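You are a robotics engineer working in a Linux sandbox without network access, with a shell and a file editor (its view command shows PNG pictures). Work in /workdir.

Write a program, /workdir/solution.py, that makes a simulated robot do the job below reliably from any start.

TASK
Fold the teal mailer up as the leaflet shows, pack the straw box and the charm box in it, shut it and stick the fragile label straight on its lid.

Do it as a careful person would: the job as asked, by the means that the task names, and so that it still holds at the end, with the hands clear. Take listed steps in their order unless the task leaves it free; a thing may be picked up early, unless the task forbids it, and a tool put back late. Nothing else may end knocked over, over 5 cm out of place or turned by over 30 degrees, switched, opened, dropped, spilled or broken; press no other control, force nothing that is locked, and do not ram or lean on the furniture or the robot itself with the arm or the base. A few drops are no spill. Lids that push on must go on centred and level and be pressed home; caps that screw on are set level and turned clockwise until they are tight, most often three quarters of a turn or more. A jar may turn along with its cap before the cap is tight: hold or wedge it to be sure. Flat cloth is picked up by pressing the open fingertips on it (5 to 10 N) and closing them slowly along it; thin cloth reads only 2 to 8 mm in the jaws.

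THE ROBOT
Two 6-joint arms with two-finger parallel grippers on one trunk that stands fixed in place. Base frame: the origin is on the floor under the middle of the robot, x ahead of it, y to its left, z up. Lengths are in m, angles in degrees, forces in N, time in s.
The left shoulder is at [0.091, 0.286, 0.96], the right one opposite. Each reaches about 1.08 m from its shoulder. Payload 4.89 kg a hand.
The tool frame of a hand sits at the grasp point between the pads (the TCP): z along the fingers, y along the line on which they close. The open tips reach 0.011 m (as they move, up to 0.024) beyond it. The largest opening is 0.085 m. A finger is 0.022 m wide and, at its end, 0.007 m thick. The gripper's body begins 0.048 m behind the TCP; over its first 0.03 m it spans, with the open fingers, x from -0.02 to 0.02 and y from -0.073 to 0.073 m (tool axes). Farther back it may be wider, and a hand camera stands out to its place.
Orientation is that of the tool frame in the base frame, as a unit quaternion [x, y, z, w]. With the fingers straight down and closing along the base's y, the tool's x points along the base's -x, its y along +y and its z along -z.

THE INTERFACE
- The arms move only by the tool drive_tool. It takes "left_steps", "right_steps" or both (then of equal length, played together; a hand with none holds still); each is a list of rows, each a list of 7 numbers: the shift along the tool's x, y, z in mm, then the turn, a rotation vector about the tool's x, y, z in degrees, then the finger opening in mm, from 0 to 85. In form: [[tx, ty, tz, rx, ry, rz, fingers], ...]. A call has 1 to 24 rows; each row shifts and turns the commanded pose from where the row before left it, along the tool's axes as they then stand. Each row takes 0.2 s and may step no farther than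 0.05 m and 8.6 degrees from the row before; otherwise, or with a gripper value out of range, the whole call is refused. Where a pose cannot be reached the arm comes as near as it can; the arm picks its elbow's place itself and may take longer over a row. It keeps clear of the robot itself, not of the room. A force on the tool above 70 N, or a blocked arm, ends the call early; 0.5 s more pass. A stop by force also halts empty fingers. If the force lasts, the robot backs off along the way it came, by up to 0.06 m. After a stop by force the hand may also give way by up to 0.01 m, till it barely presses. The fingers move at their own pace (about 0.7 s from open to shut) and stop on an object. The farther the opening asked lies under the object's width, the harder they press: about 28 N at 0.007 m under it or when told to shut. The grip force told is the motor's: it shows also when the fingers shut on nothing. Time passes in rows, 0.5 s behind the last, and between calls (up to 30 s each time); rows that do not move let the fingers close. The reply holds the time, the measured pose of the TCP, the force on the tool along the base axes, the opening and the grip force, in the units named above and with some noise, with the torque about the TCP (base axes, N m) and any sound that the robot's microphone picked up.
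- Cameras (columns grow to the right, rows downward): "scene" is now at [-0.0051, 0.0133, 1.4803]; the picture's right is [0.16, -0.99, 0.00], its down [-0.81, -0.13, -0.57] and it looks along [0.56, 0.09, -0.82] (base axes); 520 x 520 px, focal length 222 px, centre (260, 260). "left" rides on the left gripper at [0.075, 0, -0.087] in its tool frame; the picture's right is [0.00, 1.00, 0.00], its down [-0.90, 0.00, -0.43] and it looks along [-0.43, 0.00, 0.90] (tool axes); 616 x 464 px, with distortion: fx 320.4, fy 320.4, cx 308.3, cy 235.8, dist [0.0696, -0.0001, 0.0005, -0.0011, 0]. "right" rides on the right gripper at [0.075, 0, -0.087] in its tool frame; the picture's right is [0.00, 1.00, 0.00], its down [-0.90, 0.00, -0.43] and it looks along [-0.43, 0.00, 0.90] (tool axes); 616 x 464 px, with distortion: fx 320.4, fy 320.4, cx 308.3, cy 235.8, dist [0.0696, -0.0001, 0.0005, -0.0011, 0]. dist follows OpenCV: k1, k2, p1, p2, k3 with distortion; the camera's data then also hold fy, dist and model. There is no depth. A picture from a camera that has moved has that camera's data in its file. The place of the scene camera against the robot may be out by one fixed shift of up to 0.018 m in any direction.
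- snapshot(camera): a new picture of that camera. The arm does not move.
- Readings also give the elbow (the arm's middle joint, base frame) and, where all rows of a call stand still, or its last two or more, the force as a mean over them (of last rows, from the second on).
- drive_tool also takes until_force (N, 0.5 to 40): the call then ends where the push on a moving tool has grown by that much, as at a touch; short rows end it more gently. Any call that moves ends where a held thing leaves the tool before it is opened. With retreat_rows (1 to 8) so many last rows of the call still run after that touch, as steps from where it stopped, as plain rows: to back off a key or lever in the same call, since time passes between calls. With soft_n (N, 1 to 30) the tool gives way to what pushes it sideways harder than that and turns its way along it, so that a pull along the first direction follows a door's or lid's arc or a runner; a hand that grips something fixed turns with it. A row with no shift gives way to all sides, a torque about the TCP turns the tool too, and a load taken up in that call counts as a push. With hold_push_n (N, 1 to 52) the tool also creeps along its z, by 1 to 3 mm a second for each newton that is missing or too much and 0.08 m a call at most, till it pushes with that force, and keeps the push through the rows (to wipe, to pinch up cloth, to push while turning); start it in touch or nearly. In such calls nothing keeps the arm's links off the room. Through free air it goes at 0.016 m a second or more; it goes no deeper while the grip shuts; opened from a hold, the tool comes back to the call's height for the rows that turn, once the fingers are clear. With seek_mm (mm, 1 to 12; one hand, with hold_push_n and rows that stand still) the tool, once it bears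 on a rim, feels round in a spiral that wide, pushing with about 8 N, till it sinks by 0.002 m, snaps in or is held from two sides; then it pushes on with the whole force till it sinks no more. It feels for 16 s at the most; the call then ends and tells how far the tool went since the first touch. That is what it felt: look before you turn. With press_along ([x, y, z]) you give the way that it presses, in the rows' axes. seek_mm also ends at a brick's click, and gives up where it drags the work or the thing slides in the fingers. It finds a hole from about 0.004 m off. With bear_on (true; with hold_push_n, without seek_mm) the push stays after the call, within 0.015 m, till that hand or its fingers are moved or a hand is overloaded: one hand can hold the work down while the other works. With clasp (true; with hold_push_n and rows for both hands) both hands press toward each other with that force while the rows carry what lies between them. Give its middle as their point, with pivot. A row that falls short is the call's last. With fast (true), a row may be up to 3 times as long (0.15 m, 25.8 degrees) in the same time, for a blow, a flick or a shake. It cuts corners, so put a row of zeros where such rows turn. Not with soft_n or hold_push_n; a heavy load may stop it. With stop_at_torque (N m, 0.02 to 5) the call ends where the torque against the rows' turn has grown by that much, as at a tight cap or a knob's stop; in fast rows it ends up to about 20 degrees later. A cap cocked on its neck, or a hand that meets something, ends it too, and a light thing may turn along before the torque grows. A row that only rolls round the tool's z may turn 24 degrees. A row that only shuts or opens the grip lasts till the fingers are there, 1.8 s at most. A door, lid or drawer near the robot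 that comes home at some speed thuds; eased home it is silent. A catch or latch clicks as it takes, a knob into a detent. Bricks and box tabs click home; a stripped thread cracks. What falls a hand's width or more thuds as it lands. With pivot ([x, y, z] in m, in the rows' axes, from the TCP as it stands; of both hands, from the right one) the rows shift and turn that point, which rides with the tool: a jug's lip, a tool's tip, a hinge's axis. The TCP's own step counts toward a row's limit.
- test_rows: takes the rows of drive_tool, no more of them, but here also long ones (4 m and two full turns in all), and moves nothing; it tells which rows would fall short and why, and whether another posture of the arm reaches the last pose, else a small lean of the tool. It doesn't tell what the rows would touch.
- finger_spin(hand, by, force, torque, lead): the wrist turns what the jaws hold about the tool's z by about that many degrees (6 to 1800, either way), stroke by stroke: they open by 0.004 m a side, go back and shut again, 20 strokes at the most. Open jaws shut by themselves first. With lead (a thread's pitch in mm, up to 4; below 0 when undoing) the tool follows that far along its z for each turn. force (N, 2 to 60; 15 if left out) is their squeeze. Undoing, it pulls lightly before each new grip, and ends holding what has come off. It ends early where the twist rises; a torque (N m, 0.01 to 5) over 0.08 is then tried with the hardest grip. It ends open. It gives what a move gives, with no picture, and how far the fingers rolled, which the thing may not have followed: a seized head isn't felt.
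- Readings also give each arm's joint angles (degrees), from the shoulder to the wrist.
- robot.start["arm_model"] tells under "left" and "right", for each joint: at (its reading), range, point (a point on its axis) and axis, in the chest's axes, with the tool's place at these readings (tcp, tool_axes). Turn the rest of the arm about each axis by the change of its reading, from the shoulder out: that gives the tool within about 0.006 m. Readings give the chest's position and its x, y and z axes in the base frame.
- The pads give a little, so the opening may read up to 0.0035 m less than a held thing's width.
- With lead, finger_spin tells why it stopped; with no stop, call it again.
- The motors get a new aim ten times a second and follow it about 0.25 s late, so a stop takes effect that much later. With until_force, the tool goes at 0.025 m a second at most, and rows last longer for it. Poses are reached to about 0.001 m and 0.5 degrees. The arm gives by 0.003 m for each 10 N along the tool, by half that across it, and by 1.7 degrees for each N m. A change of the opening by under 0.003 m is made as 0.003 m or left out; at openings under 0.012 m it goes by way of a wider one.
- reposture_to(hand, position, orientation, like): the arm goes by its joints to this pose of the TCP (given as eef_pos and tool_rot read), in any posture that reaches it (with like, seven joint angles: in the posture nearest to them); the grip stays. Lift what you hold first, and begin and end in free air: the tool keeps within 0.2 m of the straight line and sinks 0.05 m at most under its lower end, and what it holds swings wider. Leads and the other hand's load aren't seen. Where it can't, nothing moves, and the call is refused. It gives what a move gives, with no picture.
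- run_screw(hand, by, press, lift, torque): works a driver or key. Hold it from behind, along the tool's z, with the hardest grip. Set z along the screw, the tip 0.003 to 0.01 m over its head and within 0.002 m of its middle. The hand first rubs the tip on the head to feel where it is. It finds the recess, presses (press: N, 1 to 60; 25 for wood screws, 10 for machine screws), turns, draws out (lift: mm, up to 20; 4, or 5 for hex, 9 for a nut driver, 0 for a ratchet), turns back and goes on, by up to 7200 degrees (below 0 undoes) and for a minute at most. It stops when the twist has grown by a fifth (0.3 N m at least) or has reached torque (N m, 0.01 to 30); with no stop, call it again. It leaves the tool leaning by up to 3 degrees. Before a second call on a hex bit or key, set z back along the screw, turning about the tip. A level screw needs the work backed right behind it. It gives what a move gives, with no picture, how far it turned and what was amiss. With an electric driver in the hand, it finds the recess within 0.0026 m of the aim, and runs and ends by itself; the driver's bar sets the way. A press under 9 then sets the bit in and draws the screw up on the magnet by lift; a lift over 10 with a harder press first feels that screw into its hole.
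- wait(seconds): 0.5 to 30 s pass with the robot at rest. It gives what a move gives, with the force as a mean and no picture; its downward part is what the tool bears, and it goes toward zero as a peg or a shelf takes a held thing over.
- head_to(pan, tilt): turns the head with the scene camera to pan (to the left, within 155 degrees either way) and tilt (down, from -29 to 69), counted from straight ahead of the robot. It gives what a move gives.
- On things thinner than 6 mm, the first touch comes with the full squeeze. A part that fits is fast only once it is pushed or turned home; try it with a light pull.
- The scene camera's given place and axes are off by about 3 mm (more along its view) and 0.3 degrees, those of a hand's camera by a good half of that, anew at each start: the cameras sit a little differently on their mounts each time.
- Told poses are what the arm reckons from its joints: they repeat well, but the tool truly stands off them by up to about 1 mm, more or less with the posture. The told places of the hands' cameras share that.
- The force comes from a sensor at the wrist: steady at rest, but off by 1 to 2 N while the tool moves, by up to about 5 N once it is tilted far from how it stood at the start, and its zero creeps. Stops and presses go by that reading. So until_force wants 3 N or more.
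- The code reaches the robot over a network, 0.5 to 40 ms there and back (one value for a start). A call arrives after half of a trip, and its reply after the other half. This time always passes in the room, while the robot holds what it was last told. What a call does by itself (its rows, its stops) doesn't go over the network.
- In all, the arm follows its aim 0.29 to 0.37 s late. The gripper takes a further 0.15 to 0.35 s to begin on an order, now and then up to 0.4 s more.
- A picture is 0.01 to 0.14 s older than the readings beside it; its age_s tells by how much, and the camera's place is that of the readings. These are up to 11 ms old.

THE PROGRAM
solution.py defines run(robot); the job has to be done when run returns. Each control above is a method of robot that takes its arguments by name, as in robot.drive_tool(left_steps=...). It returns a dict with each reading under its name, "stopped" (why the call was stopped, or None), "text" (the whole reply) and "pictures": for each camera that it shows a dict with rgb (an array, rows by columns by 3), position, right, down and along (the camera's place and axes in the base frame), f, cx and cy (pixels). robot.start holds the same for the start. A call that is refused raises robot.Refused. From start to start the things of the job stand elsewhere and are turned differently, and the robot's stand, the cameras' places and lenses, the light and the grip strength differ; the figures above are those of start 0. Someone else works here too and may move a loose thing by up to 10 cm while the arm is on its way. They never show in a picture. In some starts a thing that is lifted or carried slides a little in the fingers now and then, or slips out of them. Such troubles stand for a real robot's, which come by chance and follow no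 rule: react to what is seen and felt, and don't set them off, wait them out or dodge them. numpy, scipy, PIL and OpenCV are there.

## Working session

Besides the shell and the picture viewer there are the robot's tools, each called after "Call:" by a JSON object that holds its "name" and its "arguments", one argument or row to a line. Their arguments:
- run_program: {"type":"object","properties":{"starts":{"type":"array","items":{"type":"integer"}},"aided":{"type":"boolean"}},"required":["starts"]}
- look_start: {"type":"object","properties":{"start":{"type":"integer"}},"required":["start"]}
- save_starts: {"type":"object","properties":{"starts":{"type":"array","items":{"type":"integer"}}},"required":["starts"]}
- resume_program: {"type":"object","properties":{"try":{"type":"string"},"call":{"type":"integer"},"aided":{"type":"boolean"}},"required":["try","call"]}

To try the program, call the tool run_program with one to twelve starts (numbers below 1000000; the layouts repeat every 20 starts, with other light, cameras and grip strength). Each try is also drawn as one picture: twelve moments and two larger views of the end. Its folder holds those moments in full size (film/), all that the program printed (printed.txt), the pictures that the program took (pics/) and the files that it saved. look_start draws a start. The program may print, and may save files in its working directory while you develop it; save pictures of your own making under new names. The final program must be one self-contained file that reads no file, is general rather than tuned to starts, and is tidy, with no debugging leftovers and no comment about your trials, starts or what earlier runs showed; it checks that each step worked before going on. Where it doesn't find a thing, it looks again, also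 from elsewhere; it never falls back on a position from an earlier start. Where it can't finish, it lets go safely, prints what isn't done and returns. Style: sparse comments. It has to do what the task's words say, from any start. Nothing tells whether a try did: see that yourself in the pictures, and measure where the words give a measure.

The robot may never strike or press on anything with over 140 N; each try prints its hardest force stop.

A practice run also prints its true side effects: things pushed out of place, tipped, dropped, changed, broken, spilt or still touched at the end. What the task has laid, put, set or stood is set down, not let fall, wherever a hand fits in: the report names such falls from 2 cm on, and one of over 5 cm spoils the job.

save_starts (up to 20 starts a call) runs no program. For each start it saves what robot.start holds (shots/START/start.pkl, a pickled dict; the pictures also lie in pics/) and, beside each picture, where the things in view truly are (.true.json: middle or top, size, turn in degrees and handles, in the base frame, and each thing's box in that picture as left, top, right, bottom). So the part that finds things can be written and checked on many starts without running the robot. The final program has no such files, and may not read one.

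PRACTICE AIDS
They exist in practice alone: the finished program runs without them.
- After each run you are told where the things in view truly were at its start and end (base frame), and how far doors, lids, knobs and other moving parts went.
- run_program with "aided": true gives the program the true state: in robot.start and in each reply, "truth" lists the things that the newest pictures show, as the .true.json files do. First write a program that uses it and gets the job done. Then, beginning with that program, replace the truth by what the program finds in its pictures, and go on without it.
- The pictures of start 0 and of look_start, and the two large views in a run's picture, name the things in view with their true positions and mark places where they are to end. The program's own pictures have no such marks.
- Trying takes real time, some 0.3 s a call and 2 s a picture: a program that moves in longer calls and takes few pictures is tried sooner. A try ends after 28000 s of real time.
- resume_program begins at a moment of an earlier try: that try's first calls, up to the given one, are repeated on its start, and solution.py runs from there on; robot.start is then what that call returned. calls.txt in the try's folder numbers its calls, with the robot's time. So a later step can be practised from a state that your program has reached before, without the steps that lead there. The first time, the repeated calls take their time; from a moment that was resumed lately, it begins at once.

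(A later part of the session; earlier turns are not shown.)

```bash
cd /workdir && ls -la . src dev tools
```

```text
.:
total 80
drwxr-xr-x 11 agent agent  4096 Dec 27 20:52 .
drwxr-xr-x 22 root  root   4096 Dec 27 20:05 ..
drwxr-xr-x  2 agent agent  4096 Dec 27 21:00 __pycache__
-rwxr-xr-x  1 agent agent    98 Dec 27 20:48 b.sh
-rwxr-xr-x  1 agent agent    83 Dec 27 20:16 build.sh
drwxr-xr-x  2 agent agent  4096 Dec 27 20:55 dev
-rwxr-xr-x  1 agent agent    92 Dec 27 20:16 last.sh
drwxr-xr-x  2 agent agent  4096 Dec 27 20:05 pics
drwxr-xr-x 21 agent agent  4096 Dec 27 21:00 runs
drwxr-xr-x 22 agent agent  4096 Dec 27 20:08 shots
-rw-r--r--  1 agent agent 16042 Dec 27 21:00 solution.py
drwxr-xr-x  2 agent agent  4096 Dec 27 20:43 src
drwxr-xr-x  3 agent agent  4096 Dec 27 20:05 start0
drwxr-xr-x  2 agent agent  4096 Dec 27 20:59 tools
-rwxr-xr-x  1 agent agent   235 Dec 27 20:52 v.sh
drwxr-xr-x  2 agent agent  4096 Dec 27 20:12 view

dev:
total 64
drwxr-xr-x  2 agent agent 4096 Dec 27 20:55 .
drwxr-xr-x 11 agent agent 4096 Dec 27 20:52 ..
-rw-r--r--  1 agent agent 2087 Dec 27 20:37 dbg.py
-rw-r--r--  1 agent agent  992 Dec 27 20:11 e1.py
-rw-r--r--  1 agent agent 1031 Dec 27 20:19 e2.py
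-rw-r--r--  1 agent agent 1119 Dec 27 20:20 e3.py
-rw-r--r--  1 agent agent  913 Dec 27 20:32 e4.py
-rw-r--r--  1 agent agent 3364 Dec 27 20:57 job.py
-rw-r--r--  1 agent agent 3045 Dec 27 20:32 lib0.py
-rw-r--r--  1 agent agent 1691 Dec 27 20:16 lib1.py
-rw-r--r--  1 agent agent  623 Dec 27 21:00 main.py
-rw-r--r--  1 agent agent 3356 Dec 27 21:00 steps.py
-rw-r--r--  1 agent agent 1808 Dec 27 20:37 t1.py
-rw-r--r--  1 agent agent 1310 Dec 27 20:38 t2.py
-rw-r--r--  1 agent agent 2936 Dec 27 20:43 t3.py
-rw-r--r--  1 agent agent  843 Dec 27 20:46 t4.py

src:
total 20
drwxr-xr-x  2 agent agent 4096 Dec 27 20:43 .
drwxr-xr-x 11 agent agent 4096 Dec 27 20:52 ..
-rw-r--r--  1 agent agent 5451 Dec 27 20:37 a_core.py
-rw-r--r--  1 agent agent 1161 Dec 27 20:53 b_card.py

tools:
total 32
drwxr-xr-x  2 agent agent 4096 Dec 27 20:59 .
drwxr-xr-x 11 agent agent 4096 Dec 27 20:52 ..
-rw-r--r--  1 agent agent 1407 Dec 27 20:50 arm.py
-rw-r--r--  1 agent agent  770 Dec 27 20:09 geo.py
-rw-r--r--  1 agent agent  823 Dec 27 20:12 mont.py
-rw-r--r--  1 agent agent 1230 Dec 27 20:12 ortho.py
-rw-r--r--  1 agent agent  328 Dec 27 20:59 reach.py
-rw-r--r--  1 agent agent  399 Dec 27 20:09 sum.py
```

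```bash
cd /workdir && cat src/a_core.py src/b_card.py
```

```text
"""Folds the teal mailer, packs both boxes, shuts it and labels it. Lengths are in mm, angles in degrees."""
import cv2
import numpy as np
from scipy import ndimage
from scipy.optimize import least_squares
from scipy.spatial.transform import Rotation

HANDS = ("left", "right")
SIGN = {"left": -1, "right": 1}
OTHER = {"left": "right", "right": "left"}
X, Y, Z = np.eye(3)


class Failed(Exception):
    pass


def vec(*values):
    return np.array(values, float)


def unit(v):
    return np.asarray(v, float) / np.linalg.norm(v)


def sin(angle):
    return np.sin(np.radians(angle))


def cos(angle):
    return np.cos(np.radians(angle))


def wrap(angle, period=360):
    return (angle + period / 2) % period - period / 2


def turn(axis, angle):
    return Rotation.from_rotvec(unit(axis) * angle, degrees=True).as_matrix()


def tool(right=0, front=0, roll=0):
    """Tool axes in a work frame: fingers down, camera in front, then rolled, and leaning right and to the front."""
    upright = np.column_stack([-Y, -X, -Z])
    lean = Rotation.from_rotvec([front, right, 0], degrees=True).as_matrix()
    return lean @ turn(Z, roll) @ upright


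def tip_length(opening):
    """How far the fingertips reach beyond the TCP."""
    return np.sqrt(57.5 ** 2 - (opening / 2 - 5.7) ** 2) - 33


class Frame:
    """Upright work frame on the table: x to the right, y away from the robot when yaw is -90."""

    def __init__(self, origin, yaw):
        self.origin = np.array(origin, float)
        self.yaw = float(yaw)
        self.axes = turn(Z, yaw)

    def world(self, point):
        return self.origin + np.asarray(point, float) @ self.axes.T

    def local(self, point):
        return (np.asarray(point, float) - self.origin) @ self.axes

    def pose(self, point, axes, opening=0, contact=(0, 0, 0)):
        """Hand pose that puts `contact` (tool axes, from between the fingertips) on `point`."""
        rot = self.axes @ axes
        return self.world(point) - rot @ (vec(*contact) + tip_length(opening) * Z), rot, opening


class Rig:
    """Keeps the commanded poses and turns waypoints into rows."""

    def __init__(self, robot):
        self.robot = robot
        self.reply = robot.start
        self.short = False
        self.aim = {h: (*self.pose(h), min(85.0, self.opening(h))) for h in HANDS}

    def pose(self, hand):
        return 1000 * vec(*self.reply[hand + "_eef_pos"]), Rotation.from_quat(self.reply[hand + "_tool_rot"]).as_matrix()

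    def opening(self, hand):
        return 1000 * self.reply[hand + "_gripper_width"]

    def force(self, hand):
        return vec(*self.reply[hand + "_ft_force"])

    def tip(self, hand):
        place, rot = self.pose(hand)
        return place + rot[:, 2] * tip_length(self.opening(hand))

    def wait(self, seconds=0.5):
        self.reply = self.robot.wait(seconds=seconds)

    def picture(self, camera):
        return self.robot.snapshot(camera=camera)["pictures"][camera]

    def _steps(self, paths, step, twist):
        steps = {h: [self.aim[h]] for h in paths}
        for legs in zip(*paths.values()):
            spans, count = {}, 1
            for hand, (place, rot, opening) in zip(paths, legs):
                start, start_rot, _ = steps[hand][-1]
                swing = Rotation.from_matrix(start_rot.T @ rot).as_rotvec()
                spans[hand] = start, start_rot, place - start, swing, opening
                count = max(count, np.linalg.norm(place - start) / step, np.degrees(np.linalg.norm(swing)) / twist)
            count = int(np.ceil(count - 1e-6))
            for hand, (start, start_rot, shift, swing, opening) in spans.items():
                for part in np.arange(1, count + 1) / count:
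                    rot = start_rot @ Rotation.from_rotvec(swing * part).as_matrix()
                    steps[hand].append((start + shift * part, rot, opening))
        return steps

    @staticmethod
    def _rows(steps):
        return [[*map(float, ra.T @ (pb - pa)), *map(float, Rotation.from_matrix(ra.T @ rb).as_rotvec(degrees=True)),
                 float(opening)] for (pa, ra, _), (pb, rb, opening) in zip(steps, steps[1:])]

    def move(self, paths, step=40, twist=8, **options):
        """Drives each hand through its pose or list of poses; tells whether the way was gone to its end."""
        paths = {h: p if isinstance(p, list) else [p] for h, p in paths.items()}
        steps = self._steps(paths, step, twist)
        count = len(next(iter(steps.values()))) - 1
        for first in range(0, count, 24):
            part = {h: s[first:first + 25] for h, s in steps.items()}
            self.reply = self.robot.drive_tool(**{h + "_steps": self._rows(s) for h, s in part.items()}, **options)
            self.aim.update({h: s[-1] for h, s in part.items()})
            stopped = self.reply["stopped"]
            short = [h for h in paths if h + " hand out of reach" in self.reply["text"]]
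            for hand in HANDS if stopped else paths if "hold_push_n" in options else short:
                self.aim[hand] = (*self.pose(hand), self.aim[hand][2])
            self.short = bool(short)
            if stopped or short:
                return False
        return True

    def shifted(self, hand, shift, opening=None):
        place, rot, now = self.aim[hand]
        return place + shift, rot, now if opening is None else opening

    def grip(self, hand, opening):
        self.move({hand: self.shifted(hand, 0 * Z, opening)})
CARD = 3.0
FINGER = np.array([(x, y * half, -back) for back, half in [(0, 3.8), *((b, 7.5) for b in range(2, 40))]
                   for x in (-11, 11) for y in (-1, 1)])


class Crease:
    """A fold line and the panel beyond it, which lies along `out` when flat and folds toward `up`."""

    def __init__(self, base, out, reach, half, up=Z):
        self.base, self.out, self.up, self.reach, self.half = vec(*base), out, up, reach, half
        self.along = np.cross(up, out)
        self.along *= np.sign(self.along @ (1, 1, 9))

    def axes(self, angle):
        return np.array([self.out * cos(angle) + self.up * sin(angle), self.along,
                         self.up * cos(angle) - self.out * sin(angle)])

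    def behind(self, angle, radius, offset, axes, gap=0):
        """Where the shut fingertips stand when they touch the panel's outer face at that fold angle."""
        panel = self.axes(angle)
        points = FINGER @ axes.T @ panel.T + (radius, offset, 0)
        under = (points[:, 0] <= self.reach) & (np.abs(points[:, 1]) <= self.half)
        return self.base + vec(radius, offset, -CARD / 2 - gap - points[under, 2].max()) @ panel
```

```bash
cd /workdir && cat dev/dbg.py dev/job.py dev/steps.py dev/main.py; cat b.sh v.sh last.sh
```

```text
import json
np.set_printoptions(suppress=True,linewidth=200,precision=1)
class Dbg:
    def __init__(s,robot):
        s.r=robot; s.start=robot.start; s.truth={}; s.seen=[]; s.n=0; s.Refused=robot.Refused; s.note(robot.start)
    def note(s,rep):
        tr=rep.get('truth')
        if tr:
            s.seen=tr
            for t in tr: s.truth[t['name']]=t
        for l in rep.get('text','').split('\n'):
            if l and not l.startswith(('taken','clock','left_','right_','chest','head','left joints','right joints','stops so far')) and 'changed by as much' not in l: print('   >>',s.n,l[:200])
        if rep.get('stopped') and 'changed by as much' not in rep['stopped']: print('   STOP',s.n,rep['stopped'][:150])
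        return rep
    def __getattr__(s,k):
        f=getattr(s.r,k)
        def g(**kw):
            s.n+=1; rep=f(**kw)
            return s.note(rep) if k!='test_rows' else rep
        return g
    def frame(s):
        m=s.truth['teal mailer']; c=1000*np.array(m['centre']); yaw=m['yaw']
        flat={'front wall':(0,-66.5),'back wall':(0,66.5),'left outer wall':(-108.4,0),'right outer wall':(108.4,0)}
        A=[(0,0)];B=[c[:2]]
        for t in s.seen:
            k=t['name'][12:]
            if k in flat: A.append(flat[k]);B.append(1000*np.array(t['pivot'][:2]))
        A=np.array(A,float);B=np.array(B)
        sol=least_squares(lambda q:np.r_[(A@turn(Z,q[2])[:2,:2].T+q[:2]-B).ravel(),q[2]-yaw],[c[0],c[1],yaw]).x
        return Frame([sol[0],sol[1],740],sol[2])
    def ang(s):
        m=s.truth['teal mailer']
        return '%s %g t%g '%([round(v*1000) for v in m['centre']],m['yaw'],m['tilt'])+' '.join('%s=%.0f'%(''.join(w[0] for w in t['name'].split()[2:]),t['now']) for t in sorted(s.seen,key=lambda t:t['name']) if 'now' in t and abs(t['now'])>0.7)
def say(rig,f,tag,snap=None):
    for c in (snap or '').split(): rig.picture(c)
    print('#%d'%rig.robot.n,tag,'|',' '.join('%s%s F%s w%.0f'%(h[0],np.round(f.local(rig.tip(h))).astype(int),rig.force(h)@f.axes,rig.opening(h)) for h in HANDS),'|',rig.robot.ang() if rig.robot.truth else '')
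def leaning(angle,azimuth,roll=0):
    """lean toward azimuth (0 = front, 90 = right); camera on the low side when roll is 0"""
    return turn(Z,azimuth)@tool(front=angle,roll=roll)
class Job:
    def __init__(s,robot):
        s.rig=Rig(robot); s.robot=robot; s.f=robot.frame(); s.held={}
    def go(s,paths,**kw):
        P={h:[s.f.pose(*w) for w in (p if isinstance(p,list) else [p])] for h,p in paths.items()}
        ok=s.rig.move(P,**kw)
        if not ok and 'until_force' not in kw:
            s.say('!! not done','scene'); raise Failed()
        return ok
    def low(s,axes,opening): return 11*abs(axes[2,0])+(opening/2+3.8)*abs(axes[2,1])
    def hold(s,hand,xy,axes,opening=30,force=20,top=3,above=40,lean=0*Z):
        p=vec(*xy,top+s.low(axes,opening)); want=force*Z-lean
        s.go({hand:[(p+up*Z,axes,opening) for up in (above,15,5)]}); zero=s.F(hand)
        a=axes[:,2]; d=force*(0.2*-Z+0.2*a*(a@-Z))
        s.go({hand:[(q,axes,opening) for q in (p,p+d/2,p+d)]})
        d=d-(want-(s.F(hand)-zero))*(0.25,0.3,0.4)
        s.go({hand:(p+d,axes,opening)})
        s.held[hand]=(p,axes,opening)
    def release(s,hand,up=40):
        p,axes,opening=s.held.pop(hand)
        o=min(85,opening+5) if opening else 0
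        s.go({hand:[(p,axes,o),(p+5*Z,axes,o),(p+up*Z,axes,o)]})
    def say(s,tag,snap=None): say(s.rig,s.f,tag,snap)
    def F(s,hand): return s.rig.force(hand)@s.f.axes
    def T(s,hand): return s.f.local(s.rig.tip(hand))
    def look(s): s.f=s.robot.frame()
    def slide(s,goal):
        f=s.f; V=tool(); d=1 if f.yaw<-90 else -1
        c={h:vec(SIGN[h]*177.5,SIGN[h]*d*81,-1) for h in HANDS}; out={h:vec(SIGN[h]*8,SIGN[h]*d*8,0) for h in HANDS}
        s.go({h:(c[h]+out[h]+120*Z,V,0) for h in HANDS})
        s.go({h:[(c[h]+out[h]+12*Z,V,0),(c[h]+out[h]+4*Z,V,0),(c[h]+out[h],V,0)] for h in HANDS}); s.say('down')
        s.go({h:(c[h],V,0) for h in HANDS},step=5)
        n=8; fs=[Frame(f.origin+(goal.origin-f.origin)*k/n,f.yaw+(goal.yaw-f.yaw)*k/n) for k in range(1,n+1)]
        s.rig.move({h:[g.pose(c[h],V,0) for g in fs] for h in HANDS},step=15); s.f=goal; s.say('slid')
        s.go({h:[(c[h]+out[h]/2,V,0),(c[h]+out[h]/2+100*Z,V,0)] for h in HANDS})
        s.look(); print('err',s.f.origin-goal.origin,s.f.yaw-goal.yaw)
    def pry(s,hand,cr,offset,push,angle=55,back=30,approach=True):
        """friction-lift the free edge"""
        az=np.degrees(np.arctan2(cr.out[0],-cr.out[1])); V=leaning(0,az)
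        dz=0
        def at(a,over):
            p=cr.base+cr.along*offset+(cr.reach-over)*cr.axes(a)[0]+cr.out*11
            return (p+(dz-1.5)*Z,V,0)
        p=at(0,-7)[0]
        s.go({hand:[(q,V,0) for q in (p+40*Z,p+12*Z,p+4*Z)]}); zero=s.F(hand)
        s.go({hand:[(p+1*Z,V,0),(p-1*Z,V,0)]}); dz=np.clip(((s.F(hand)-zero)[2]-1)/2.5-1,-2.5,2)
        over=push/4
        s.go({hand:[at(0,o) for o in (-3,0,over/2,over)]}); got=(s.F(hand)-zero)@cr.out
        over+=(push-got)/4
        s.go({hand:at(0,over)}); s.say('loaded dz %.1f got %.1f over %.1f'%(dz,got,over))
        s.go({hand:[at(a,over) for a in np.r_[np.linspace(0,10,5)[1:],np.linspace(10,angle,9)[1:]]]}); s.say('pry %d'%angle)
        if np.linalg.norm(s.F(hand)-zero)<3: raise Failed('pry slipped')
        s.go({hand:[*(at(a,over) for a in np.linspace(angle,back,4)[1:]),at(back,-4),at(back-10,-10)]}); s.say('let go')
        return az
def path(cr,angles,radii,leans,azs,offsets):
    def at(a,gap=0):
        r,l,az,o=(np.interp(a,angles,np.broadcast_to(v,len(angles))) for v in (radii,leans,azs,offsets))
        T=leaning(l,az)
        return (cr.behind(a,r,o,T,gap),T,0)
    return at
def arc(at,a0,a1,step=10): return [at(a) for a in np.linspace(a0,a1,int(np.ceil(abs(a1-a0)/step))+1)[1:]]
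def moved(w,d): return (w[0]+d,*w[1:])
def now(s,name):
    t=s.robot.truth.get('teal mailer '+name); return t['now']
def wedge(cr,offset,angles,depths,leans,over=1.5):
    """finger leaning to the front with its face on the free edge"""
    def at(a,gap=0):
        d,l,o=(np.interp(a,angles,np.broadcast_to(v,len(angles))) for v in (depths,leans,offset))
        T=leaning(l,0); r=cr.reach-d*sin(min(a+l,90))+11*cos(a+l)
        return (cr.behind(a,r,o,T)+cr.axes(a)[0]*(gap-over*(a<40)),T,0)
    return at
def back_pre(s,hand):
    g=SIGN[hand]; other=OTHER[hand]
    cr=Crease((0,66.5,1.5),-Y,198,104)
    H=leaning(30,-g*90)
    at=wedge(cr,g*30,[0,60],15,[30,15])
    s.go({other:((0,100,120),H,35),hand:moved(at(0,15),100*Z)})
    s.hold(other,(g*25,98),H,35,25,lean=-4*Y)
    s.go({hand:[moved(at(0,15),25*Z),at(0,15)]},step=25); s.go({hand:[at(0,5),at(0)]}); s.say('wedge')
    s.go({hand:arc(at,0,20,3)}); s.say('20')
    s.go({hand:arc(at,20,62,7)}); s.say('62')
    s.go({hand:[*arc(at,62,22,10),at(18,25)]})
    s.go({hand:((g*60,-170,150),tool(),0)}); s.release(other,160); s.say('free')
def back_wall(s,hand):
    g=SIGN[hand]; other=OTHER[hand]
    cr=Crease((0,66.5,1.5),Y,253,93)
    H=leaning(44,-g*25)
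    s.go({other:((-g*75,-46,160),H,20),hand:((g*180,200,160),leaning(30,g*70),0)})
    s.hold(other,(-g*75,-46),H,20,above=70); s.say('hold')
    at=path(cr,[17,50,100],[226,220,212],45,[g*62,g*90,g*90],[g*82,g*78,g*75])
    w=at(16,3)
    s.go({hand:[moved(w,g*70*X+70*Z),moved(w,g*45*X),w]},step=25); s.say('under')
    s.go({hand:arc(at,16,120,7)}); s.say('fold')
    s.go({hand:arc(at,120,145,4)}); s.say('fold','scene')
    s.go({hand:[*arc(at,145,62),moved(at(58),g*120*X)]}); s.release(other,130); s.say('free','scene')
def front_wall(s,hand):
    g=SIGN[hand]; other=OTHER[hand]
    cr=Crease((0,-66.5,1.5),-Y,65.5,104)
    H=leaning(30,-g*90)
    at=wedge(cr,g*30,[0,60,90,138],[15,15,18,20],[28,20,20,30])
    s.go({other:((0,0,130),H,0),hand:moved(at(0,15),140*Z)})
    s.hold(other,(g*10,28),H,0,28,lean=-5*Y)
    s.go({hand:[moved(at(0,15),25*Z),at(0,15)]},step=25); s.go({hand:[at(0,5),at(0)]}); s.say('wedge')
    s.go({hand:arc(at,0,30,5)}); s.say('30')
    s.go({hand:arc(at,30,120)}); s.say('fold'); s.go({hand:arc(at,120,140,5)}); s.say('fold')
    s.go({hand:[*arc(at,140,70,20),moved(at(65),-15*Y)]}); s.say('free',hand+' scene')
def ear(s,hand,end,wall):
    g=SIGN[hand]
    up=vec(0,end*cos(wall),sin(wall)); inward=vec(0,-end*sin(wall),cos(wall))
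    cr=Crease(vec(g*104.6,end*66.5,1.5)+33*up,g*X,63,30,inward)
    if end<0: at=path(cr,[0,90,170],42,[20,5,0],0,-8)
    else: at=path(cr,[0,45,110,170],[48,45,42,42],[42,35,15,12],[g*100,g*90,g*45,0],-8)
    w=at(0,12)
    s.go({hand:[moved(w,100*Z+(90*g*X if end>0 else 0)),moved(w,15*Z)]}); s.go({hand:w},step=8)
    s.go({hand:arc(at,0,90)}); s.say('ear 90')
    s.go({hand:arc(at,90,165)}); s.say('ear 165',hand)
    s.go({hand:[*arc(at,165,115,20),moved(at(115),100*Z)]}); s.say('ear free',hand)
def run(robot):
    robot=Dbg(robot); j=Job(robot)
    j.slide(Frame([518,30,740],-90))
    back_pre(j,'right'); back_wall(j,'left'); j.look(); front_wall(j,'right'); j.look()
    fw,bw=now(j,'front wall'),now(j,'back wall')
    if min(fw,bw)<55: return
    j.release('left',130); j.hold('left',(-10,-5),leaning(15,-90),30)
    ear(j,'right',-1,fw); ear(j,'right',1,bw)
    j.release('left',120)
    H=leaning(15,90)
    j.go({'right':((20,-5,120),H,30),'left':((-150,-120,130),tool(),0)}); j.look()
    j.hold('right',(10,-5),H,30)
    ear(j,'left',-1,fw); ear(j,'left',1,bw); j.release('right',120); j.say('end','scene')
#!/bin/bash
./build.sh src/a_core.py src/b_card.py dev/dbg.py dev/job.py dev/steps.py dev/main.py
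#!/bin/bash
# v.sh [n] : montage of last n pictures of last run
d=$(ls -d runs/* | sort -V | tail -1); n=${1:-4}
CROP=${CROP:-150,150,370,316} python3 tools/mont.py view/a.png ${2:-2} ${3:-0.9} $(ls $d/pics/*.png | sort -V | tail -$n)
#!/bin/bash
cd /workdir; d=$(ls -d runs/* | sort -V | tail -1); echo $d; cat $d/printed.txt
```

View /workdir/view/a.png

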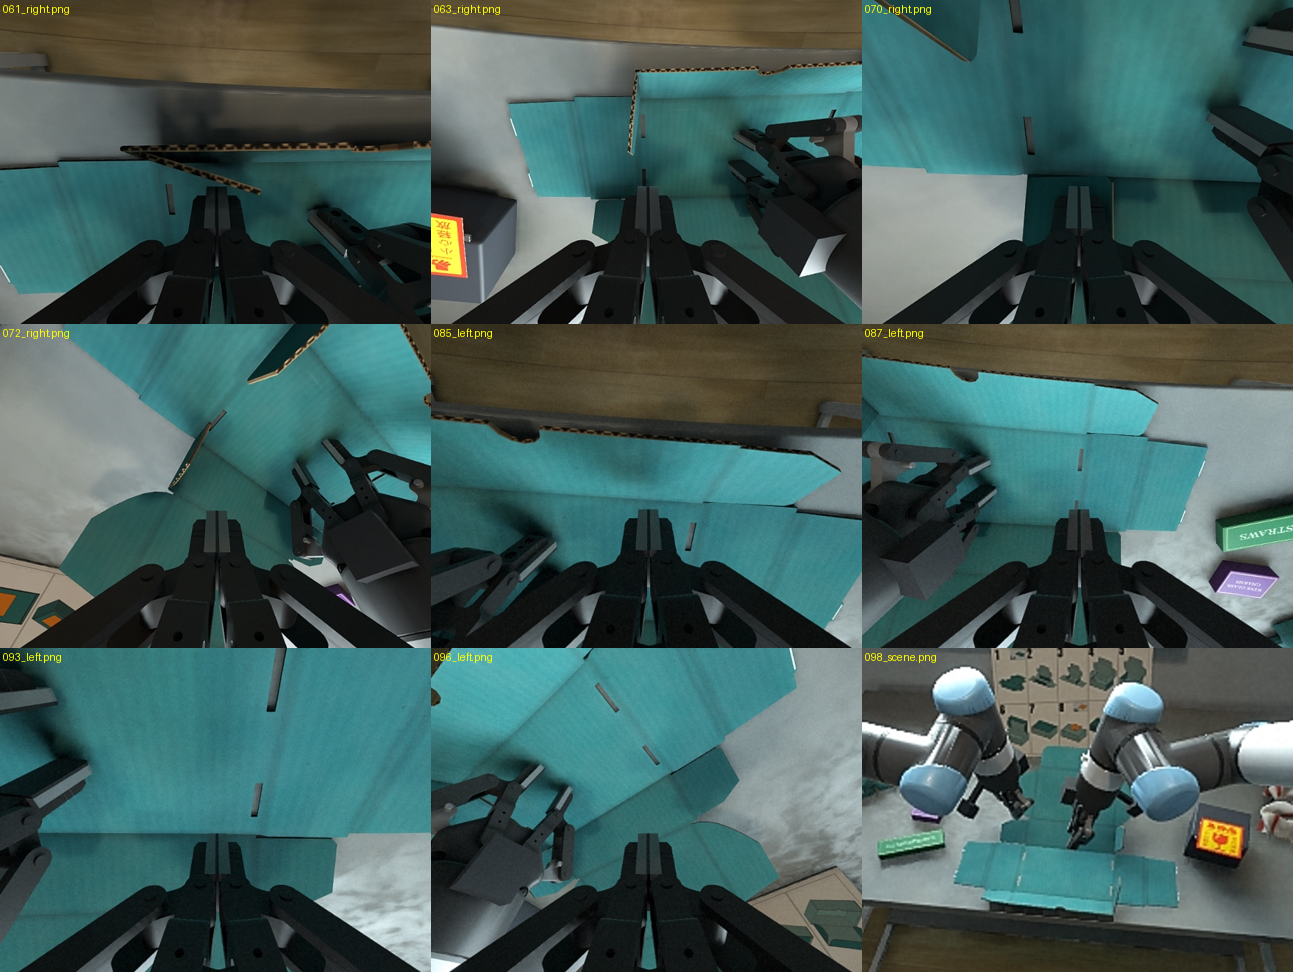

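```bash
cd /workdir && ./last.sh | cut -c1-260; ls runs/020_start10 runs/020_start10/pics | head -50; cat tools/arm.py tools/reach.py tools/geo.py tools/ortho.py
```

```text
runs/020_start10
#2 down | l[-186   89   -1] F[ 0.3 -0.3  1.1] w0 r[185 -89   0] F[0.  0.  2.8] w0 | [615, 34, 741] -86 t0 
#4 slid | l[-179   81   -1] F[-0.3  0.7  0.3] w0 r[177 -80   0] F[1.2 1.6 2.4] w0 | [529, 31, 742] -87 t0 
err [10.8  1.   0. ] 2.666082490448588
#11 wedge | l[25 98  7] F[-1.8 -0.1 22.8] w36 r[  30 -133  -19] F[-1.4 -2.7  3.7] w0 | [529, 30, 742] -87 t0 
#12 20 | l[25 98  7] F[-1.5  0.5 23.1] w36 r[  30 -123   49] F[-0.5 -2.5  1.1] w0 | [532, 31, 762] -87 t18 bw=18 fw=5 low=1 row=2
#13 62 | l[25 98  7] F[-1.1  0.9 22.8] w36 r[ 30 -35 158] F[-0.2 -1.9  1. ] w0 | [563, 32, 799] -87 t60 bw=60 fw=5 low=2 row=2
#16 free | l[ 25  98 169] F[-0.7  0.7  0.1] w40 r[  60 -169  149] F[-0.1  0.  -0.3] w0 | [533, 31, 765] -87 t21 bw=20 fw=1 low=1 row=1
#20 hold | l[-180  200  161] F[-0.3  0.7  0.1] w0 r[ 75 -45  10] F[-0.2  0.2 23.4] w20 | [529, 31, 741] -87 t0 bw=20 fw=1
#21 under | l[-82 295  28] F[-2.3  2.3  0.1] w0 r[ 75 -45  10] F[-1.1  0.1 25.4] w20 | [529, 31, 741] -87 t0 bw=18 fw=1 l=-1
#22 fold | l[-75 -30 191] F[-0.3  1.7  0.2] w0 r[ 75 -45  10] F[ 0.3  1.1 25.2] w20 | [530, 30, 742] -88 t0 bw=114 fw=1 l=9 tf=2
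#24 fold | l[-75 -96 141] F[ 0.3 12.3 23.2] w0 r[ 75 -46  10] F[-1.8 -4.6 18. ] w21 | [529, 31, 743] -87 t1 bw=135 fw=1 l=8 rbe=-1
#27 free | l[-197  203  174] F[0.2 1.1 0.2] w0 r[ 75 -46 140] F[-1.7  1.3  5. ] w25 | [529, 31, 741] -87 t0 bw=62 fw=1 l=1 rbe=-1
#33 wedge | l[10 28  7] F[-2.6  2.9 25.9] w0 r[  31 -133  -19] F[-1.2 -0.2  3.3] w0 | [530, 30, 741] -87 t0 bw=61 fw=1 lbe=-1 l=1 rbe=-1
#34 30 | l[10 28  7] F[-3.1  3.7 26.3] w0 r[  31 -129   13] F[-0.3 -4.9 -0.8] w0 | [530, 30, 741] -87 t0 bw=61 fw=27 lbe=-1 l=1 rbe=-1
#35 fold | l[10 28  7] F[-2.5  3.4 26.1] w0 r[ 30 -56  39] F[-2.5 -3.   6.2] w0 | [530, 30, 741] -87 t0 bw=61 fw=116 lbe=-1 l=1 rbe=-1
#36 fold | l[10 28  7] F[-2.5  3.9 25.6] w0 r[ 30 -43  29] F[ 0.6 -2.3  8.9] w0 | [530, 30, 741] -87 t0 bw=61 fw=135 lbe=-1 lfe=-2 l=1 rbe=-1 rfe=-2
#39 free | l[10 28  7] F[-2.5  3.8 25.2] w0 r[  30 -116   42] F[-0.9  0.7  2.2] w0 | [530, 30, 741] -87 t0 bw=61 fw=68 lbe=-1 lfe=-1 l=1 rbe=-1 rfe=-1
#46 ear 90 | l[-11  -5   4] F[-1.1 -1.5 21.3] w31 r[113 -37  40] F[ 1.9 -0.4  1. ] w0 | [531, 31, 741] -87 t0 bw=60 fw=80 lbe=-1 lfe=-1 rbe=-1 rfe=101
#48 ear 165 | l[-11  -5   4] F[-1.5 -1.3 21. ] w31 r[ 67 -54  34] F[0.7 0.6 0.1] w0 | [531, 31, 741] -87 t0 bw=60 fw=60 lbe=-1 lfe=-1 rbe=-1 rfe=162
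#50 ear free | l[-11  -5   4] F[-1.7 -0.6 20.7] w31 r[ 98 -36 141] F[-0.2  0.1 -0.1] w0 | [531, 31, 741] -87 t0 bw=60 fw=60 lbe=-1 lfe=-1 rbe=-1 rfe=83
#53 ear 90 | l[-12  -5   4] F[-2.7 -1.1 20.2] w31 r[118  40  45] F[0.3 1.9 1.6] w0 | [531, 32, 741] -86 t0 bw=61 fw=60 lbe=-1 lfe=-1 rbe=86 rfe=82
#55 ear 165 | l[-12  -5   4] F[-3.7 -1.3 20.3] w31 r[67 60 34] F[ 0.2 -0.2  2.3] w0 | [531, 32, 741] -86 t0 bw=48 fw=60 lbe=-1 lfe=-1 rbe=153 rfe=82
#57 ear free | l[-12  -5   4] F[-3.4 -1.3 20.4] w31 r[ 99  40 144] F[-0.1  1.1  1.2] w0 | [531, 32, 741] -86 t0 bw=48 fw=60 lbe=-1 lfe=-1 rbe=79 rfe=82
#65 ear 90 | l[-114  -38   40] F[-1.1  0.8  1. ] w0 r[11 -3  5] F[ 2.1  4.5 17.7] w31 | [537, 29, 741] -91 t0 bw=48 fw=35 lbe=-1 lfe=-2 rbe=78 rfe=82
#67 ear 165 | l[-68 -55  32] F[0.1 0.3 0.8] w0 r[11 -3  5] F[ 2.7  5.  17.2] w31 | [537, 29, 741] -91 t0 bw=48 fw=35 lbe=-1 lfe=-2 rbe=78 rfe=82
#69 ear free | l[-99 -36 141] F[-0.2 -0.5 -0.1] w0 r[11 -3  5] F[ 3.2  5.  17.4] w31 | [537, 29, 741] -91 t0 bw=48 fw=35 lbe=-1 lfe=-2 rbe=78 rfe=82
#72 ear 90 | l[-119   41   44] F[-0.8  0.3 -0.3] w0 r[11 -3  5] F[ 1.7  4.1 17.7] w31 | [537, 29, 741] -91 t0 bw=28 fw=35 lbe=-1 lfe=-2 rbe=78 rfe=82
#74 ear 165 | l[-67  60  33] F[ 0.4 -0.3  0.3] w0 r[11 -3  5] F[ 1.9  4.1 17.6] w31 | [537, 29, 741] -91 t0 bw=28 fw=35 lbe=-1 lfe=-2 rbe=78 rfe=82
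#76 ear free | l[-98  39 144] F[0.1 0.3 0.6] w0 r[11 -3  5] F[ 2.5  4.1 18. ] w31 | [537, 29, 741] -91 t0 bw=28 fw=35 lbe=-1 lfe=-2 rbe=78 rfe=82
#78 end | l[-99  40 144] F[-0.1  0.3  0.7] w0 r[ 10  -5 125] F[ 0.3  1.2 -0.1] w35 | [537, 29, 741] -91 t0 bw=28 fw=35 lbe=-1 lfe=-2 rbe=78 rfe=82
runs/020_start10:
calls.txt
film
film.png
pics
printed.txt
solution.py

runs/020_start10/pics:
000_left.json
000_left.png
000_right.json
000_right.png
000_scene.json
000_scene.png
031_scene.json
031_scene.png
035_scene.json
035_scene.png
049_right.json
049_right.png
050_scene.json
050_scene.png
061_right.json
061_right.png
063_right.json
063_right.png
070_right.json
070_right.png
072_right.json
072_right.png
085_left.json
085_left.png
087_left.json
087_left.png
093_left.json
093_left.png
096_left.json
096_left.png
098_scene.json
098_scene.png
"""offline arm model: joints(hand,pos,rot) -> points; gap(...)"""
import numpy as np
def points(hand,p,R):
    g=1 if hand=='left' else -1
    M=np.diag([1,g,1.]); p=M@p; a=M@R[:,2]; x=M@R[:,0]
    w=p-a*242; b=np.array([60,420,960.]); d=w-b; r=np.hypot(d[0],d[1])
    if r<134: return None
    t=np.arctan2(d[1],d[0])+np.arcsin(133/r)
    u=np.array([np.cos(t),np.sin(t),0]); n=np.array([-np.sin(t),np.cos(t),0])
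    k=np.cross(n,a); s=np.linalg.norm(k); k/=s
    if k@u<0 and a[2]<0: k=-k
    w2=w-k*100; w1=w2+n*127; q=w1+n*6-b; D=np.hypot(q@u,q[2])
    if D>815: return None
    al=np.arctan2(q[2],q@u)+np.arccos((425**2+D*D-392**2)/(2*425*D))
    e=b+425*(u*np.cos(al)+np.array([0,0,np.sin(al)]))
    P=dict(b=b,s=b-n*138,e0=e-n*138,e=e-n*6,w1=w1,w2=w2,w=w,fl=w+a*100,gr=p-a*48,cam=p-a*87+x*75,tip=p+a*15)
    P={k_:M@v for k_,v in P.items()}; P['D']=D; P['sing']=np.degrees(np.arcsin(s))
    return P
CAPS=[('b','s',75),('s','e0',58),('e0','e',60),('e','w1',45),('w1','w2',50),('w2','w',55),('w','fl',48),('fl','gr',45),('cam','cam',25),('gr','tip',15)]
def seg(a,b,c,d):
    t=np.linspace(0,1,15)[:,None]; return np.linalg.norm((a+(b-a)*t)[:,None]-(c+(d-c)*t)[None],axis=2).min()
def gap(A,B):
    return min((seg(A[a],A[b],B[c],B[d])-r-s,a+b,c+d) for a,b,r in CAPS for c,d,s in CAPS)
def selfgap(A):
    return min((seg(A[a],A[b],A[c],A[d])-r-s,a+b,c+d) for a,b,r in CAPS[:2] for c,d,s in CAPS[4:])
import sys; sys.path.insert(0,'tools')
exec(open('src/a_core.py').read()); exec(open('src/b_card.py').read())
def leaning(angle,azimuth,roll=0): return turn(Z,azimuth)@tool(front=angle,roll=roll)
from arm import *
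import arm
np.set_printoptions(suppress=True,precision=0)
def P(h,f,p,T,o=0): return points(h,*f.pose(p,T,o)[:2])
import numpy as np, json, cv2
def cam(path):
    c=json.load(open(path))
    for k in ['position','right','down','along']: c[k]=np.array(c[k])
    return c
def ray(c,u,v):
    K=np.array([[c['f'],0,c['cx']],[0,c.get('fy',c['f']),c['cy']],[0,0,1]])
    p=cv2.undistortPoints(np.array([[[u,v]]],float),K,np.array(c.get('dist',[0]*5),float))[0,0]
    return p[0]*c['right']+p[1]*c['down']+c['along']
def hit(c,u,v,z):
    d=ray(c,u,v); return c['position']+d*(z-c['position'][2])/d[2]
def proj(c,P):
    P=np.atleast_2d(P)-c['position']
    Q=np.stack([P@c['right'],P@c['down'],P@c['along']],1)
    K=np.array([[c['f'],0,c['cx']],[0,c.get('fy',c['f']),c['cy']],[0,0,1]])
    return cv2.projectPoints(Q,np.zeros(3),np.zeros(3),K,np.array(c.get('dist',[0]*5),float))[0][:,0]
import sys; sys.path.insert(0,'tools')
from geo import *
from PIL import Image
def ortho(f,o,ex,ey,xr,yr,res):
    c=cam(f.replace('.png','.json')); im=np.array(Image.open(f).convert('RGB'))
    xs=np.arange(xr[0],xr[1],res); ys=np.arange(yr[1],yr[0],-res)
    X,Y=np.meshgrid(xs,ys); P=o+X.reshape(-1,1)*ex+Y.reshape(-1,1)*ey
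    Q=P-c['position']; z=Q@c['along']; a=Q@c['right']/z; b=Q@c['down']/z
    k1,k2,p1,p2,k3=c.get('dist',[0]*5); r2=a*a+b*b; g=1+k1*r2+k2*r2*r2
    u=(a*g+2*p1*a*b+p2*(r2+2*a*a))*c['f']+c['cx']; v=(b*g+p1*(r2+2*b*b)+2*p2*a*b)*c.get('fy',c['f'])+c['cy']
    u[z<0]=-10
    return cv2.remap(im,u.reshape(X.shape).astype('f4'),v.reshape(X.shape).astype('f4'),cv2.INTER_CUBIC)
def grid(im,xr,yr,res,step=0.02):
    im=im.copy(); ov=im.copy()
    for x in np.arange(np.ceil(xr[0]/step)*step,xr[1],step):
        u=int(round((x-xr[0])/res)); cv2.line(ov,(u,0),(u,im.shape[0]),(255,255,0),1); cv2.putText(im,'%d'%round(x*1000),(u+1,10),0,0.35,(255,0,0),1)
    for y in np.arange(np.ceil(yr[0]/step)*step,yr[1],step):
        v=int(round((yr[1]-y)/res)); cv2.line(ov,(0,v),(im.shape[1],v),(255,255,0),1); cv2.putText(im,'%d'%round(y*1000),(0,v-1),0,0.35,(255,0,0),1)
    return cv2.addWeighted(im,0.8,ov,0.2,0)
```

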